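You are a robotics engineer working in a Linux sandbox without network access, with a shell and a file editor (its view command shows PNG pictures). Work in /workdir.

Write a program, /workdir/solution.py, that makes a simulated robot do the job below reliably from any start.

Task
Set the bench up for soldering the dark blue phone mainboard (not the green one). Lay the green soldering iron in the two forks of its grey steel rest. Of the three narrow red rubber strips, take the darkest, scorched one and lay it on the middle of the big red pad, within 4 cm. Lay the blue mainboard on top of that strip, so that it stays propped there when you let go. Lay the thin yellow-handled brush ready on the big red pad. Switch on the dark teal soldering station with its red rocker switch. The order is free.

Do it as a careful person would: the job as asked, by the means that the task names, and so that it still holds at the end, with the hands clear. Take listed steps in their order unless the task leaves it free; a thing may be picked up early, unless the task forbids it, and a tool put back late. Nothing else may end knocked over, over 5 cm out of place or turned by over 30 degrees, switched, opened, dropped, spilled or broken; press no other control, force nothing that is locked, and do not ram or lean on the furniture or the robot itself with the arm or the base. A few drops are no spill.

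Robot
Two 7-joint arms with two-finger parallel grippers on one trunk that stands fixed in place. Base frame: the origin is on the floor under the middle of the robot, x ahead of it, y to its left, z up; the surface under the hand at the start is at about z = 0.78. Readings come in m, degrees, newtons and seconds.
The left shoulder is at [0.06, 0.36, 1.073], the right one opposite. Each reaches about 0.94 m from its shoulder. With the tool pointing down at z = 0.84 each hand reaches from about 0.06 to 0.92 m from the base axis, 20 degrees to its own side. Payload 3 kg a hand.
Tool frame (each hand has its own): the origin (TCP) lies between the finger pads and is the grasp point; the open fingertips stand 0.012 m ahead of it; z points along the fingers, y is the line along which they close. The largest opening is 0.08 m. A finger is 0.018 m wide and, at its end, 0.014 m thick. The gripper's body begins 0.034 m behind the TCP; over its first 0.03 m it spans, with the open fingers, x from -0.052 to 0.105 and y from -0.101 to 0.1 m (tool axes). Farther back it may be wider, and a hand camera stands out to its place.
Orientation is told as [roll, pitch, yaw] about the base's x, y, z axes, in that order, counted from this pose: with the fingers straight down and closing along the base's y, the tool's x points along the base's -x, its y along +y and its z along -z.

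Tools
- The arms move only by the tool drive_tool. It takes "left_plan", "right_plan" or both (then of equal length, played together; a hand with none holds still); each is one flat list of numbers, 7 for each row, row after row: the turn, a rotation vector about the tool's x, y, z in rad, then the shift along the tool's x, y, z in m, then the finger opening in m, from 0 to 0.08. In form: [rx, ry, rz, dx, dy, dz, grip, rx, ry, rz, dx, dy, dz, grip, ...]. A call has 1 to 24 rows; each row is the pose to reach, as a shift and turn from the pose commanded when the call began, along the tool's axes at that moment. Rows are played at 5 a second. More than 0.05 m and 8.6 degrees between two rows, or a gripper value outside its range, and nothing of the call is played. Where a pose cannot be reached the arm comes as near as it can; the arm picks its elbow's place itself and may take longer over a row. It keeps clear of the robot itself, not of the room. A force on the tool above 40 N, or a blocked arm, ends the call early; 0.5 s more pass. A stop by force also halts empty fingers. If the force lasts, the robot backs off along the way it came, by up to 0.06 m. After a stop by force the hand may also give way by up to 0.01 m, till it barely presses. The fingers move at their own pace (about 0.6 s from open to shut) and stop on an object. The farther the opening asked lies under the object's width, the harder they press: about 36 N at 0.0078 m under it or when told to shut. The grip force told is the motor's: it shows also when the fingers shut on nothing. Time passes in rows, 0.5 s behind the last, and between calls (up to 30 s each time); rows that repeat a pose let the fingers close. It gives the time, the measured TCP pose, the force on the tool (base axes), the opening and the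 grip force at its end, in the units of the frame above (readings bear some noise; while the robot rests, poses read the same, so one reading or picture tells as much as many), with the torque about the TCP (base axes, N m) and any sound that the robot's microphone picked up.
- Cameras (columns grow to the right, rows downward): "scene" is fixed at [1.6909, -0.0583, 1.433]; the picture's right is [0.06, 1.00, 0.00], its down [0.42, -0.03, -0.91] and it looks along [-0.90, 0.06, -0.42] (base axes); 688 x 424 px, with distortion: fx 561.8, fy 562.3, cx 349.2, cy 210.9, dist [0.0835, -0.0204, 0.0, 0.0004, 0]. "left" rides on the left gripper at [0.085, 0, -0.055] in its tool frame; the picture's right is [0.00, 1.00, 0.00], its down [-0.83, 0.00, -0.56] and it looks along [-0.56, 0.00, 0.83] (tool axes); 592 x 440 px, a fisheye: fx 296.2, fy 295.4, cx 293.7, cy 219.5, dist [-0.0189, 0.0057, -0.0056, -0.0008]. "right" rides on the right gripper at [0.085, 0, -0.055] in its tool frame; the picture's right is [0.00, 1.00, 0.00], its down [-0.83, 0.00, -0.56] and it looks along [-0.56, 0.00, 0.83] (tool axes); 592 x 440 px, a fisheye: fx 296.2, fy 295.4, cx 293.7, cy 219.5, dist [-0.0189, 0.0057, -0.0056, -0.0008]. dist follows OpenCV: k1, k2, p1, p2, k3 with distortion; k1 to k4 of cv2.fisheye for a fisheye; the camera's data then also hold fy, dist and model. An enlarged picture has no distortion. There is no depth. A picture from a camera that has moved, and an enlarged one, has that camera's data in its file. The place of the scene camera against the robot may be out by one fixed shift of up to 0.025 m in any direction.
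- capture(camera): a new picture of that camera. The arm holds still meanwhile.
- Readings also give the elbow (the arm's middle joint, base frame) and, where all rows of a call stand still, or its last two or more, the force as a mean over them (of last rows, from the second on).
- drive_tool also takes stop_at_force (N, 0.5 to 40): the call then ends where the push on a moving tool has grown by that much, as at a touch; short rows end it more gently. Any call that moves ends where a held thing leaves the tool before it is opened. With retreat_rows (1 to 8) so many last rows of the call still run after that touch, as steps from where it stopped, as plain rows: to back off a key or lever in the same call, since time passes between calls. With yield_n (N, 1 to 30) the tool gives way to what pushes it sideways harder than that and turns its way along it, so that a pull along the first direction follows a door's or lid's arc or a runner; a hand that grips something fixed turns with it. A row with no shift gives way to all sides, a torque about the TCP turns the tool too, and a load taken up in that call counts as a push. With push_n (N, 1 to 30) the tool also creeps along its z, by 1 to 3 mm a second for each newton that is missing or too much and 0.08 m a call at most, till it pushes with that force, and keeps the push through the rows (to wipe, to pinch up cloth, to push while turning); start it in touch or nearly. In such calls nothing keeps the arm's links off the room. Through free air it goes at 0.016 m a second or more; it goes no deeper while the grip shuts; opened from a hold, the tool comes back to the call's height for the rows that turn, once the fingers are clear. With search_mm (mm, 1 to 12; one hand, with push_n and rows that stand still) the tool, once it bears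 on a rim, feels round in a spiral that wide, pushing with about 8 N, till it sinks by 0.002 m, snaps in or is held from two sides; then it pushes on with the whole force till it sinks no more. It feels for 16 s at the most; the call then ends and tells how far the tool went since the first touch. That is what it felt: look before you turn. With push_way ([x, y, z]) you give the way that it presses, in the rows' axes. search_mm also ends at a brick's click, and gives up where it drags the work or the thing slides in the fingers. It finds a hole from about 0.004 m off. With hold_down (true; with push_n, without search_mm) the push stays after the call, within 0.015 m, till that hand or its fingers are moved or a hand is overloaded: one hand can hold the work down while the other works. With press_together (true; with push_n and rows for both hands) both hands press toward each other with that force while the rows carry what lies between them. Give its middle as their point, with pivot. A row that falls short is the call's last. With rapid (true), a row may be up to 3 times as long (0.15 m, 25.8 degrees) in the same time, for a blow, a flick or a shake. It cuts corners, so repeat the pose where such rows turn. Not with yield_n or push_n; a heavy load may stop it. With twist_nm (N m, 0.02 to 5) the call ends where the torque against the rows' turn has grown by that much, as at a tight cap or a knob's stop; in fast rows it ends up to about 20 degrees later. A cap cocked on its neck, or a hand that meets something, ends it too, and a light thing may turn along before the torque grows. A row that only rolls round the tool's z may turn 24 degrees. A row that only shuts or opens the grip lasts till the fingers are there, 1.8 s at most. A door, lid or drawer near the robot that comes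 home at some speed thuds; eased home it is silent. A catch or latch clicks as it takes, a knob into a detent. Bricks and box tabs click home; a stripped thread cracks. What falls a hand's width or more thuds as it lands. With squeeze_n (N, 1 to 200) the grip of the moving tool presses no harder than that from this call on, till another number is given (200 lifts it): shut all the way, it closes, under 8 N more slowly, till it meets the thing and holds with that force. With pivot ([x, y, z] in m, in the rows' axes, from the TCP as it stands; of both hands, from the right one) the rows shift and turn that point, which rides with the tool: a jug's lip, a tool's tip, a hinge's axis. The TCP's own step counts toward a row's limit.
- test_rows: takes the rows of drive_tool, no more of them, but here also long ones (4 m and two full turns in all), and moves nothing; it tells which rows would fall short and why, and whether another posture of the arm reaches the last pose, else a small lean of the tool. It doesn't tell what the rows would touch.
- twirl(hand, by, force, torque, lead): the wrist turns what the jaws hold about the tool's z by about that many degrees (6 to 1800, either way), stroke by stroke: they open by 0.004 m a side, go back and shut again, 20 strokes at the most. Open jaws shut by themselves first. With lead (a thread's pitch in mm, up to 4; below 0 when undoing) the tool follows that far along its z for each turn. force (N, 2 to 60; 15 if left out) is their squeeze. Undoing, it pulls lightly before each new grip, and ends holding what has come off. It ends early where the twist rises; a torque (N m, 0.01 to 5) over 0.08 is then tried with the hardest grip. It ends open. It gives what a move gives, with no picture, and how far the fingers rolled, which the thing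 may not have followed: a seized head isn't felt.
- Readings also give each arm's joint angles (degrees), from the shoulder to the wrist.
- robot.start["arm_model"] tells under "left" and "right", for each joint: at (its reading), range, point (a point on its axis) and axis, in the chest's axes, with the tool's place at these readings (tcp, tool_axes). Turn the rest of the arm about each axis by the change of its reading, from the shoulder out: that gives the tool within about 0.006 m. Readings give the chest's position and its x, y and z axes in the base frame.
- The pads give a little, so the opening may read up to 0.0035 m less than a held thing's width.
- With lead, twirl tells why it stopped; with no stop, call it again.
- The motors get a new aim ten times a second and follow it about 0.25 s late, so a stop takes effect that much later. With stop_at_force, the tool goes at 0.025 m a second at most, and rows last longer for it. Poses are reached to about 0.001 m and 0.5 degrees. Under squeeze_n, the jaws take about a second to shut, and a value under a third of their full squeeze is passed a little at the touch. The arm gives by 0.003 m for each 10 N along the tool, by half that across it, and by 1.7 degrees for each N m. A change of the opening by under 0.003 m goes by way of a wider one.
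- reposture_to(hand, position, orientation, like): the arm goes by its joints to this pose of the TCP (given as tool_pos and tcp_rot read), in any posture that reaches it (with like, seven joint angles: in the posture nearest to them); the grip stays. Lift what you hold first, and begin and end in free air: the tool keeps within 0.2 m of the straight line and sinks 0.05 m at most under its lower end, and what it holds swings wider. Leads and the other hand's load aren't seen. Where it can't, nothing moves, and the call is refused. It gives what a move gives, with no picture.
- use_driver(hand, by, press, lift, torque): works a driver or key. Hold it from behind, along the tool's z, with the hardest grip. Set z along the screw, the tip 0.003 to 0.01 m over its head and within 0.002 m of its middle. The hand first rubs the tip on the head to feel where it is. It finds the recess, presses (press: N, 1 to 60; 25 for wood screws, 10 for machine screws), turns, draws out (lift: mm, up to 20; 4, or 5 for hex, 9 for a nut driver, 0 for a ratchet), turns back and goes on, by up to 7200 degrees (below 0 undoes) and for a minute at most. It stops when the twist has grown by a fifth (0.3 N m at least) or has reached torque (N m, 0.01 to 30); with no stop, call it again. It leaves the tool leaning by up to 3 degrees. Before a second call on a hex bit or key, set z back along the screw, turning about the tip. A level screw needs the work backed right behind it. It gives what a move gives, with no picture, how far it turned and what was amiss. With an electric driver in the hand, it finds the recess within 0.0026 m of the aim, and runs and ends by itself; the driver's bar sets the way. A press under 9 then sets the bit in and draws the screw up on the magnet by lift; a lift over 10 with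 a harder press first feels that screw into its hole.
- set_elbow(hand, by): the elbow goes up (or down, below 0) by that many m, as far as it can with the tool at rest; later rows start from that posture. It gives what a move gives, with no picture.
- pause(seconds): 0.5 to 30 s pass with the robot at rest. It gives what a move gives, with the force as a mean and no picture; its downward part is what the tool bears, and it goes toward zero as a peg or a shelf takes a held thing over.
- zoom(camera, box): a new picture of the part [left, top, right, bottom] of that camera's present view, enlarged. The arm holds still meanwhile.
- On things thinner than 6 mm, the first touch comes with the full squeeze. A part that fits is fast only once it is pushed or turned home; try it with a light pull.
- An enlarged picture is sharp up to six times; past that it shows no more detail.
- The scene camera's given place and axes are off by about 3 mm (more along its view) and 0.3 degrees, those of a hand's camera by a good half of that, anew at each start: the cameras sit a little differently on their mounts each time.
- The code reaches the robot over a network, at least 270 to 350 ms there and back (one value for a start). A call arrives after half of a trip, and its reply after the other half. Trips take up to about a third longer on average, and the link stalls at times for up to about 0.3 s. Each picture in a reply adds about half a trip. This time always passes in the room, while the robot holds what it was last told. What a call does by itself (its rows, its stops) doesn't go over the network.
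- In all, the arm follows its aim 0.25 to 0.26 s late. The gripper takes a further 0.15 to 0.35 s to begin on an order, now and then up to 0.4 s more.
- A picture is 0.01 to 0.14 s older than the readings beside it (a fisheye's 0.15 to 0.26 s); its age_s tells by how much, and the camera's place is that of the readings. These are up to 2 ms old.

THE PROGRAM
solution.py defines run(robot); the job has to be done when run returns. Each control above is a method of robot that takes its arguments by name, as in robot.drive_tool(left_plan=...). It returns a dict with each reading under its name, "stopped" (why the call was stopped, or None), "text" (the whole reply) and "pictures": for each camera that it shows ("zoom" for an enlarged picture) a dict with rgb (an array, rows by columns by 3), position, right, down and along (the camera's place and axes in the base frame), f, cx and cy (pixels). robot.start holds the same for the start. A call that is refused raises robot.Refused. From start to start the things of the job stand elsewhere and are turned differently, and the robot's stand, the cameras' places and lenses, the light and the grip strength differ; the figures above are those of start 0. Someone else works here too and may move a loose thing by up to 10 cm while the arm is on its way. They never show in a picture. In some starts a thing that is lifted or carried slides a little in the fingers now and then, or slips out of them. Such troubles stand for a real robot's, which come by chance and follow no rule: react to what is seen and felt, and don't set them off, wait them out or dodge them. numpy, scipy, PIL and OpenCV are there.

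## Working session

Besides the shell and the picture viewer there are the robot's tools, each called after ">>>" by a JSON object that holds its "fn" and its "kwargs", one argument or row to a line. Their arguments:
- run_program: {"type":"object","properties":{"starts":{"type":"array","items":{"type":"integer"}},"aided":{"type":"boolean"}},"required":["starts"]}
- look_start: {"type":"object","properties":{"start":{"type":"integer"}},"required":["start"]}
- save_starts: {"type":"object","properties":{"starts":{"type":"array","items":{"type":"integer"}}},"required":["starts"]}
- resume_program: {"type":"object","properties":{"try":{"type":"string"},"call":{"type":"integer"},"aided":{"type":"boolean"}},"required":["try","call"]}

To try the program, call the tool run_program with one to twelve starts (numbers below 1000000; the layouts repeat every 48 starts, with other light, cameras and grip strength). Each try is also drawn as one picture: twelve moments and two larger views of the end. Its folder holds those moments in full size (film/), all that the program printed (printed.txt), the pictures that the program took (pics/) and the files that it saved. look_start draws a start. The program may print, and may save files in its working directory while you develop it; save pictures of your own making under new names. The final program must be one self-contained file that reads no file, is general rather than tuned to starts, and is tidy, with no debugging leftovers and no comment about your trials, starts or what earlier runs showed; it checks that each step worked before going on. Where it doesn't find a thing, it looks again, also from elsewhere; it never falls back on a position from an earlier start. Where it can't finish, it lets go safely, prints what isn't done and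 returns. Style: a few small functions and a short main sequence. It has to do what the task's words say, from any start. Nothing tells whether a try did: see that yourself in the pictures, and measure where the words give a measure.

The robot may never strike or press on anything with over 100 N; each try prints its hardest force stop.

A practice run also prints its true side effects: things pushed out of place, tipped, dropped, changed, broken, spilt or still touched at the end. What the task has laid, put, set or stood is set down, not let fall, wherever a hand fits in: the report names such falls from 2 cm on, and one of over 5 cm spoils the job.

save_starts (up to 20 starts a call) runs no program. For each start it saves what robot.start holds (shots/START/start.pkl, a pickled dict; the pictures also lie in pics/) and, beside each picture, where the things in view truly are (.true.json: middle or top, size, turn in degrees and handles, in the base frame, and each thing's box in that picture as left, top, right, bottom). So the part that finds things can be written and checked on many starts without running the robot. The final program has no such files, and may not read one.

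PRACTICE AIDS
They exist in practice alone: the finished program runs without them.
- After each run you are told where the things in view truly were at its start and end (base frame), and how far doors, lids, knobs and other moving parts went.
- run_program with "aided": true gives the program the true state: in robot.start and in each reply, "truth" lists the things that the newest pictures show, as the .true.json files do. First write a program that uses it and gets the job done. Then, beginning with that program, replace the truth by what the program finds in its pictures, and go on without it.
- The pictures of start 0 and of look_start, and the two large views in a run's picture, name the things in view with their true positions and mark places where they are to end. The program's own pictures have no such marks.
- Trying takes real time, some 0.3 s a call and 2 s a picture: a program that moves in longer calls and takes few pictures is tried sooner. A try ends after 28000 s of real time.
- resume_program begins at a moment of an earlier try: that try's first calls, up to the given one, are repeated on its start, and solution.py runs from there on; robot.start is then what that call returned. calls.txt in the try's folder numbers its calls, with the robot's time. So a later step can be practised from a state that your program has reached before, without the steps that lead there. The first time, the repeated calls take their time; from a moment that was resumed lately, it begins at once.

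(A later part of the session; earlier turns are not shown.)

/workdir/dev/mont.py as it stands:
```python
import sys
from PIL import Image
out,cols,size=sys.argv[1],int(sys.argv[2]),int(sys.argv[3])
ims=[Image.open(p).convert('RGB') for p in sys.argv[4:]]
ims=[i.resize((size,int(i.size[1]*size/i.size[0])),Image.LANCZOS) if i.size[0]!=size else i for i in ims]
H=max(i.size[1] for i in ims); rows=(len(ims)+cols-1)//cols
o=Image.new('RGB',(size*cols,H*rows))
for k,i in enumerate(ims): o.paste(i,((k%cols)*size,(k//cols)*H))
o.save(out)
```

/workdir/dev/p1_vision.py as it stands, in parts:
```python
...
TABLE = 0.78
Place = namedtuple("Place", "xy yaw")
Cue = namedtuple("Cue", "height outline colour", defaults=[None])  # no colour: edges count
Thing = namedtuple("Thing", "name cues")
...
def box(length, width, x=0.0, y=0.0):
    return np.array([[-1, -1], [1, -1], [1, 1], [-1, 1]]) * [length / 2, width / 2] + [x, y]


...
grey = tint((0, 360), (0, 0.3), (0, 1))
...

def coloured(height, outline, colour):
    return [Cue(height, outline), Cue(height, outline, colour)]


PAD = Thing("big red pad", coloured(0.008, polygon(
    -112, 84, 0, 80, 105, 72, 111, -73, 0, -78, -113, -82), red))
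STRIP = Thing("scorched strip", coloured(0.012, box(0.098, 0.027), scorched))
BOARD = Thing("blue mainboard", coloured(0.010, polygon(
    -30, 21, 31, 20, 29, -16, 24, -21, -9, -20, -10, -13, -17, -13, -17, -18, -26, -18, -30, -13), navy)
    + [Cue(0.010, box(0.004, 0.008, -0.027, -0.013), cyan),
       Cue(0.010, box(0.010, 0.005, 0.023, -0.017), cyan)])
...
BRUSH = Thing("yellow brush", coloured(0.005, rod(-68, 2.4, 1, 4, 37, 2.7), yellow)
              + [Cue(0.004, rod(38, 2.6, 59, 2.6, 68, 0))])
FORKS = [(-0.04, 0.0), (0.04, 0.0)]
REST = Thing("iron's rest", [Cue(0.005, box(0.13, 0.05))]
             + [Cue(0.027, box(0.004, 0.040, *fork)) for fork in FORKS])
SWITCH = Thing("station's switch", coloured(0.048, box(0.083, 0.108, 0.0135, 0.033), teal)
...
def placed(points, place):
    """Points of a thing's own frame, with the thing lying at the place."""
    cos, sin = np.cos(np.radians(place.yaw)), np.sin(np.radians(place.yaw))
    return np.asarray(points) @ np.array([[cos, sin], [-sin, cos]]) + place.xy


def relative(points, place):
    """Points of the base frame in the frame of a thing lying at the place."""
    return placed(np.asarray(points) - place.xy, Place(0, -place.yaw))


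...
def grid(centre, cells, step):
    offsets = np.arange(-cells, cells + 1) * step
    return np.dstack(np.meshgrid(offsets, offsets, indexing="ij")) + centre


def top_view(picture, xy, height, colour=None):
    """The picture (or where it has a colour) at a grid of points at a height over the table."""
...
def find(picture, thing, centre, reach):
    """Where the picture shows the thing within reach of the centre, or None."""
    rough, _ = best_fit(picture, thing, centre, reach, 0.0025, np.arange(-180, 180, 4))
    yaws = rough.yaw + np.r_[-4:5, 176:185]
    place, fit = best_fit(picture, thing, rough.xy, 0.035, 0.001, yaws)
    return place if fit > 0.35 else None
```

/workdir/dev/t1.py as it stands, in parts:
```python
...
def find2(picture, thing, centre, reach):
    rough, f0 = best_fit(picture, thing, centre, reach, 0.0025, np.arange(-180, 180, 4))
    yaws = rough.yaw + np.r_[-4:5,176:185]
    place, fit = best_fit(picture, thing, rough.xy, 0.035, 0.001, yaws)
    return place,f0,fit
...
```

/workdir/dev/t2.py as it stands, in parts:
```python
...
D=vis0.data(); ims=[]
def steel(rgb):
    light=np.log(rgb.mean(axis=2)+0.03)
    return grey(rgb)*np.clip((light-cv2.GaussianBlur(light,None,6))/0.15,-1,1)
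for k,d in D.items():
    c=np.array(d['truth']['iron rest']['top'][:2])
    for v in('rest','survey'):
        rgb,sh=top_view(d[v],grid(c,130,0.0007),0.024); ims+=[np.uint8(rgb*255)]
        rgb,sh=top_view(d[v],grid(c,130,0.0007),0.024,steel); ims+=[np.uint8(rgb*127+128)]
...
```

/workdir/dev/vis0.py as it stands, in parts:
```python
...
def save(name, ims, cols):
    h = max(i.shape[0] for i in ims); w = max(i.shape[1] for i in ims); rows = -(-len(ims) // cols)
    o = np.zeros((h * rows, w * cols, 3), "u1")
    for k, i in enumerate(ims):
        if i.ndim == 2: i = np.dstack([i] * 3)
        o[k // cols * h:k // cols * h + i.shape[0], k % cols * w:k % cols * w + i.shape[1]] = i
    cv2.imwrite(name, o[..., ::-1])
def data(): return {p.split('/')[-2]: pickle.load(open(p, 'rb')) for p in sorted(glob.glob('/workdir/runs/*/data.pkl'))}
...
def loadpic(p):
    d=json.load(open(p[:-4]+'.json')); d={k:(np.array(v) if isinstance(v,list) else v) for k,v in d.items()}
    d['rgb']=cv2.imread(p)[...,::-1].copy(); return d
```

View /workdir/pics/a.png

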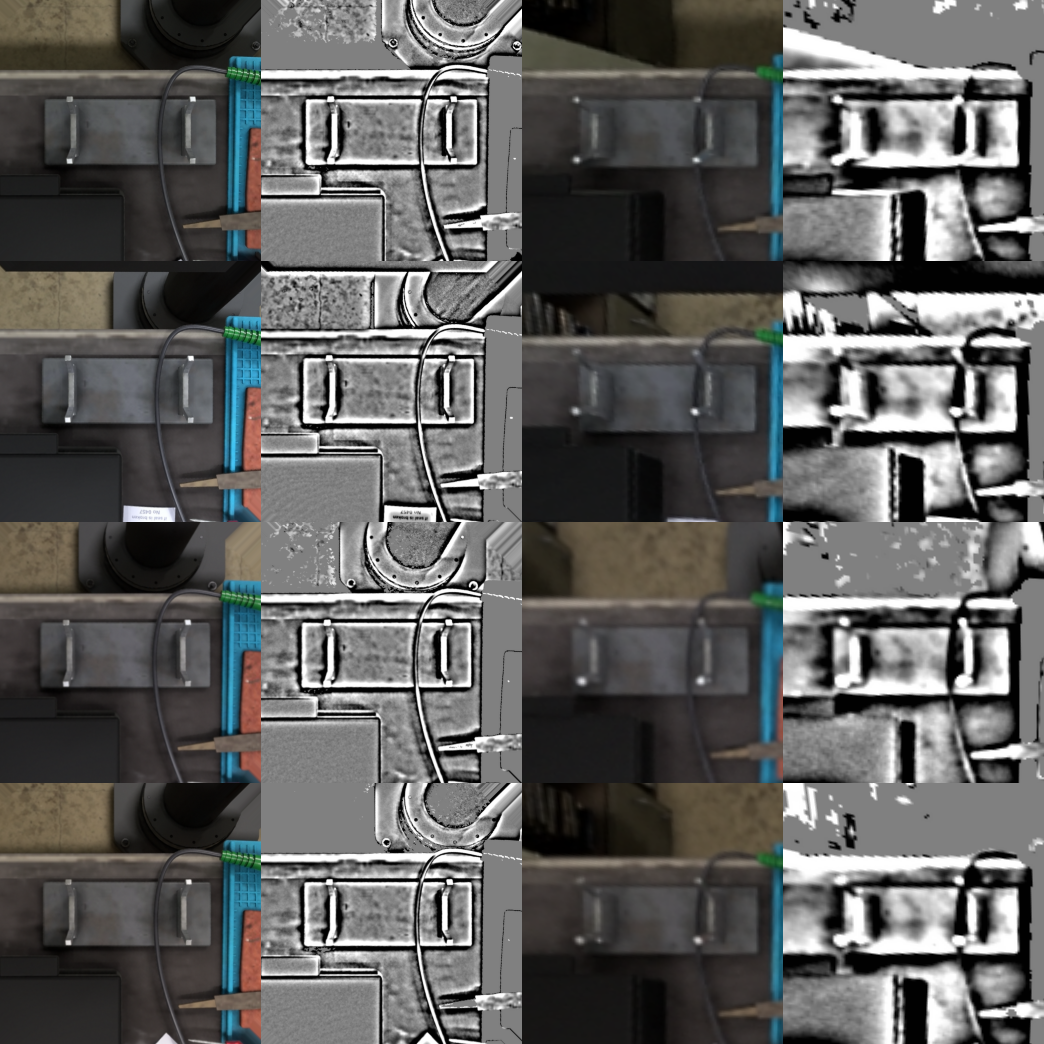

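```bash
cd /workdir/dev && python - <<'E'
s=open('p1_vision.py').read()
s=s.replace('''def coloured(''','''def steel(rgb):
    """Above zero for grey that is lighter than what lies round it."""
    light = np.log(rgb.mean(axis=2) + 0.03)
    return grey(rgb) * np.clip((light - cv2.GaussianBlur(light, None, 12)) / 0.15, -1, 1)


def coloured(''')
s=s.replace('''REST = Thing("iron's rest", [Cue(0.005, box(0.13, 0.05))]
             + [Cue(0.027, box(0.004, 0.040, *fork)) for fork in FORKS])''','''REST = Thing("iron's rest", coloured(0.005, box(0.13, 0.05), steel)
             + [Cue(0.026, box(0.003, 0.040, *fork), steel) for fork in FORKS])''')
open('p1_vision.py','w').write(s)
E
cat > t3.py <<'E'
from t1 import *
D=vis0.data()
for v in 'survey rest far brush0'.split():
    out=[]
    for k,d in D.items():
        t=d['truth']['iron rest']; c=np.array(t['top'])[:2]; p=d[v]
        pl,f0,f=find2(p,REST,p['position'][:2],0.3 if p.get('model') else 0.1); e=(pl.xy-c)*1000
        out.append('(%4.0f,%4.0f,%4.0f) %.2f %.2f'%(*e,(pl.yaw-t.get('yaw',0)+180)%360-180,f0,f))
    print(v.ljust(7),' | '.join(out))
for n in('094','117'):
    p=vis0.loadpic(f'../runs/007_start0/pics/{n}_zoom.png')
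    for th in (PAD,STRIP,BOARD,BRUSH): print(n,th.name,find2(p,th,p['position'][:2],0.12))
E
python t3.py; grep -E "scorched|mainboard|flux brush" ../runs/007_start0/printed.txt | tail -8; python mont.py ../pics/a.png 3 592 ../runs/007_start0/pics/{117_zoom,130_zoom,135_zoom}.png
```

```text
survey  (   0,  -0,   0) 0.73 0.75 | (  -2,  -1,   0) 0.61 0.66 | (   4,  -1,-180) 0.71 0.72 | (   1,   2,-180) 0.67 0.70
rest    (   1,  -1,   0) 0.44 0.75 | (  -0,  -2,   0) 0.43 0.72 | (   2,  -3,-180) 0.44 0.69 | (   1,  -2,-180) 0.44 0.59
far     ( 392, 473, -15) 0.48 0.43 | ( 391, 531,  17) 0.51 0.45 | ( 378, 614, -14) 0.60 0.52 | ( 396, 632, -55) 0.52 0.48
brush0  ( 394, 528,  10) 0.49 0.44 | ( 390, 525,-165) 0.54 0.51 | ( 395, 470, 172) 0.42 0.37 | ( 381, 605, -25) 0.60 0.48
094 big red pad (Place(xy=array([0.373 , 0.0179]), yaw=np.int64(-91)), np.float32(0.61159664), np.float32(0.63947135))
094 scorched strip (Place(xy=array([0.3585, 0.0439]), yaw=np.int64(-151)), np.float32(0.8043575), np.float32(0.7473448))
094 blue mainboard (Place(xy=array([ 0.342 , -0.0121]), yaw=np.int64(-46)), np.float32(0.61551005), np.float32(0.6832072))
094 yellow brush (Place(xy=array([0.376 , 0.1304]), yaw=np.int64(178)), np.float32(0.18820749), np.float32(0.16549525))
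117 big red pad (Place(xy=array([0.3733, 0.0183]), yaw=np.int64(-91)), np.float32(0.5914393), np.float32(0.6258255))
117 scorched strip (Place(xy=array([0.3588, 0.0433]), yaw=np.int64(29)), np.float32(0.77737397), np.float32(0.72729266))
117 blue mainboard (Place(xy=array([ 0.3448, -0.0122]), yaw=np.int64(-46)), np.float32(0.6270733), np.float32(0.6706649))
117 yellow brush (Place(xy=array([ 0.3008, -0.0162]), yaw=np.int64(91)), np.float32(0.7109232), np.float32(0.8629546))
    scorched rubber block ([0.358, 0.042, 0.792], 30.0, 0, [0.788, 0.796], None)
    blue phone mainboard ([0.333, -0.04, 0.814], -90.0, 0, [0.812, 0.816], None)
    blue phone mainboard ([0.341, -0.014, 0.794], -48.0, 8, [0.788, 0.801], None)
    blue phone mainboard ([0.341, -0.014, 0.794], -48.0, 8, [0.788, 0.801], None)
    scorched rubber block ([0.358, 0.042, 0.792], 30.0, 0, [0.788, 0.796], None)
    yellow flux brush ([0.86, 0.248, 0.845], 112.0, 2, [0.838, 0.851], None)
    yellow flux brush ([0.3, -0.016, 0.792], 91.0, 150, [0.785, 0.798], None)
```

View /workdir/pics/a.png

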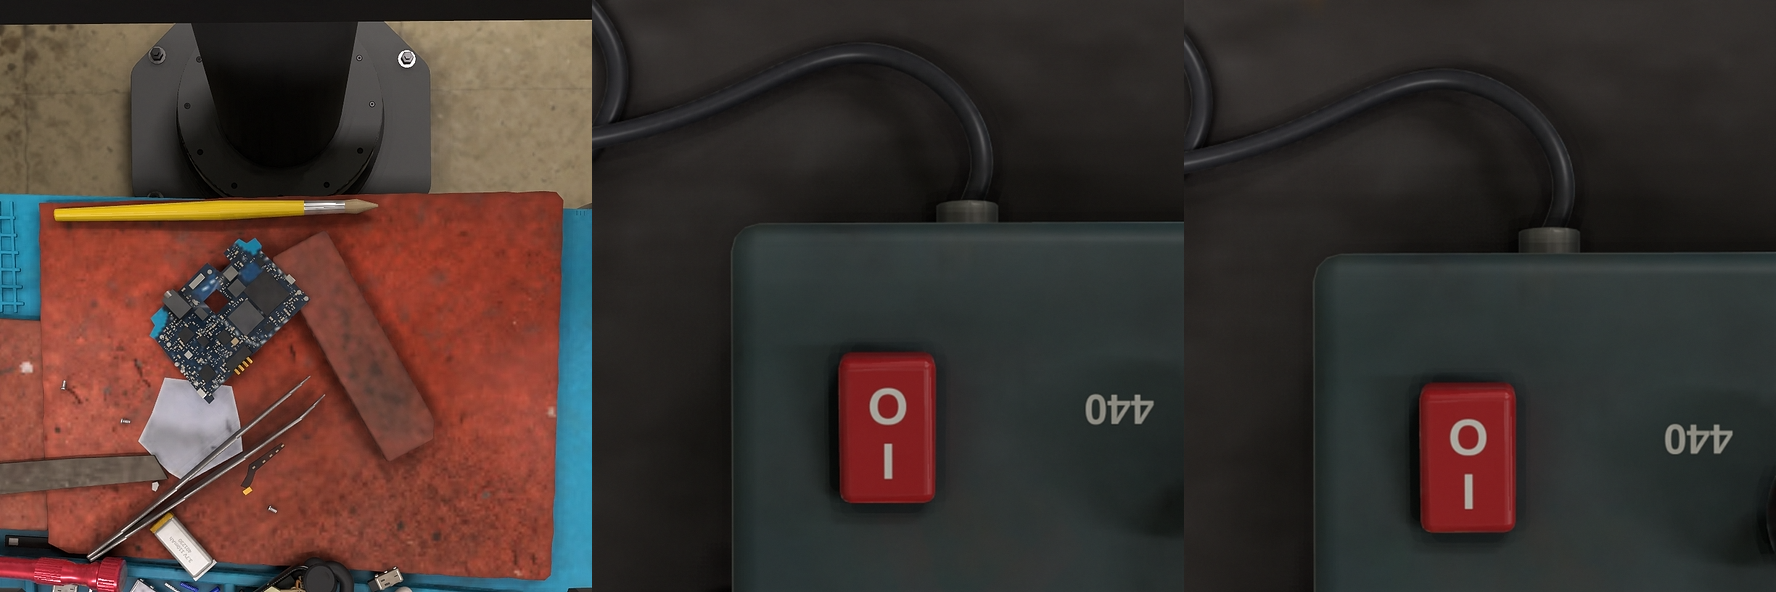

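```bash
cd /workdir/dev && python - <<'E'
s=open('p1_vision.py').read()
s=s.replace('None, 12)) / 0.15','None, 25)) / 0.2')
s=s.replace('''+ [Cue(0.026, box(0.003, 0.040, *fork), steel) for fork in FORKS])''','''+ [cue for fork in FORKS for cue in coloured(0.025, box(0.004, 0.036, *fork), steel)])''')
s=s.replace('return place if fit > 0.35 else None','return place if fit > 0.45 else None')
s+='''

def clutter(picture, xy, pad):
    """At a grid of points, how much is there that is not bare pad, mat or table."""
    def table(rgb):
        light = np.log(rgb.mean(axis=2) + 0.03)
        return grey(rgb) & (abs(light - np.median(light[grey(rgb)])) < 0.3)

    (rubber, shown), (mat, _), (top, _) = (top_view(picture, xy, 0.008, c) for c in (red, cyan, table))
    bare = np.where(covers(PAD, pad, xy), rubber, np.maximum(mat, top))
    return np.float32(1 - bare * shown)


def covers(thing, place, xy):
    """Which of the points lie within the length and width of the thing at the place."""
    outline, points = np.vstack([cue.outline for cue in thing.cues]), relative(xy, place)
    return ((points >= outline.min(axis=0)) & (points <= outline.max(axis=0))).all(axis=-1)


def stereo(first, second, step=0.001, half=0.36):
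    """Points of the bench from two wide pictures taken a few centimetres apart at one height."""
    baseline = (second["position"] - first["position"])[:2]
    length = np.linalg.norm(baseline)
    frame = Place(first["position"][:2], np.degrees(np.arctan2(*baseline[::-1])) - 90)
    xy = placed(grid(0, int(half / step), step), frame)
    (left, shown), (right, _) = top_view(first, xy, 0), top_view(second, xy, 0)
    lowest = -int(length / step)
    matcher = cv2.StereoSGBM_create(lowest, 128, 5, 600, 3600, 1, 0, 15, 150, 1, cv2.STEREO_SGBM_MODE_HH)
    shift = matcher.compute(np.uint8(left * 255), np.uint8(right * 255)) / 16 * step
    good = shown & (shift > 0)
    ground = np.c_[xy[good], np.full(good.sum(), TABLE)]
    return ground + (first["position"] - ground) * (shift / (length + abs(shift)))[good, None]
'''
open('p1_vision.py','w').write(s)
E
python t3.py | head -4
cat > t4.py <<'E'
from p1_vision import *
import vis0,time
D=vis0.data(); ims=[]
for k,d in D.items():
    t0=time.time(); P=stereo(d['brush0'],d['brush1']); print(time.time()-t0)
    S=0.004; ij=np.int32((P[:,:2]-[0.4,-0.3])/S); ok=((ij>=0)&(ij<220)).all(1); H=np.full((220,220),TABLE); np.maximum.at(H,tuple(ij[ok].T),P[ok,2])
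    H2=ndimage.median_filter(H,3)
    rgb,_=top_view(d['brush0'],grid(np.array([0.84,0.14]),220,0.002),0); ims.append(np.uint8(rgb*255))
    for h in(H,H2): ims.append(cv2.resize(cv2.applyColorMap(np.uint8(np.clip(np.sqrt((h-TABLE)/0.25)*255,0,255)),cv2.COLORMAP_TURBO)[...,::-1],None,fx=2,fy=2,interpolation=0))
vis0.save('../pics/a.png',ims[0::3]+ims[1::3]+ims[2::3],4)
E
python t4.py
```

```text
survey  (   0,   1,   1) 0.68 0.67 | (  -1,  -1, 179) 0.57 0.61 | (   3,  -1, 179) 0.63 0.69 | (   1,   2,  -1) 0.60 0.61
rest    (   0,   1,   1) 0.55 0.74 | (  -1,  -2, 179) 0.54 0.71 | (   1,  -3,  -1) 0.54 0.72 | (  -1,  -1,-179) 0.54 0.66
far     ( 385, 606, 154) 0.41 0.31 | ( 388, 557,-162) 0.44 0.34 | ( 406, 495,   1) 0.46 0.45 | ( 395, 630, -56) 0.46 0.36
brush0  ( 365, 602,  25) 0.38 0.28 | ( 377, 566,-157) 0.37 0.31 | ( 355, 334,  -4) 0.29 0.29 | ( 385, 606, -15) 0.49 0.34
0.6545755863189697
0.5772864818572998
0.5496015548706055
0.6651983261108398
```

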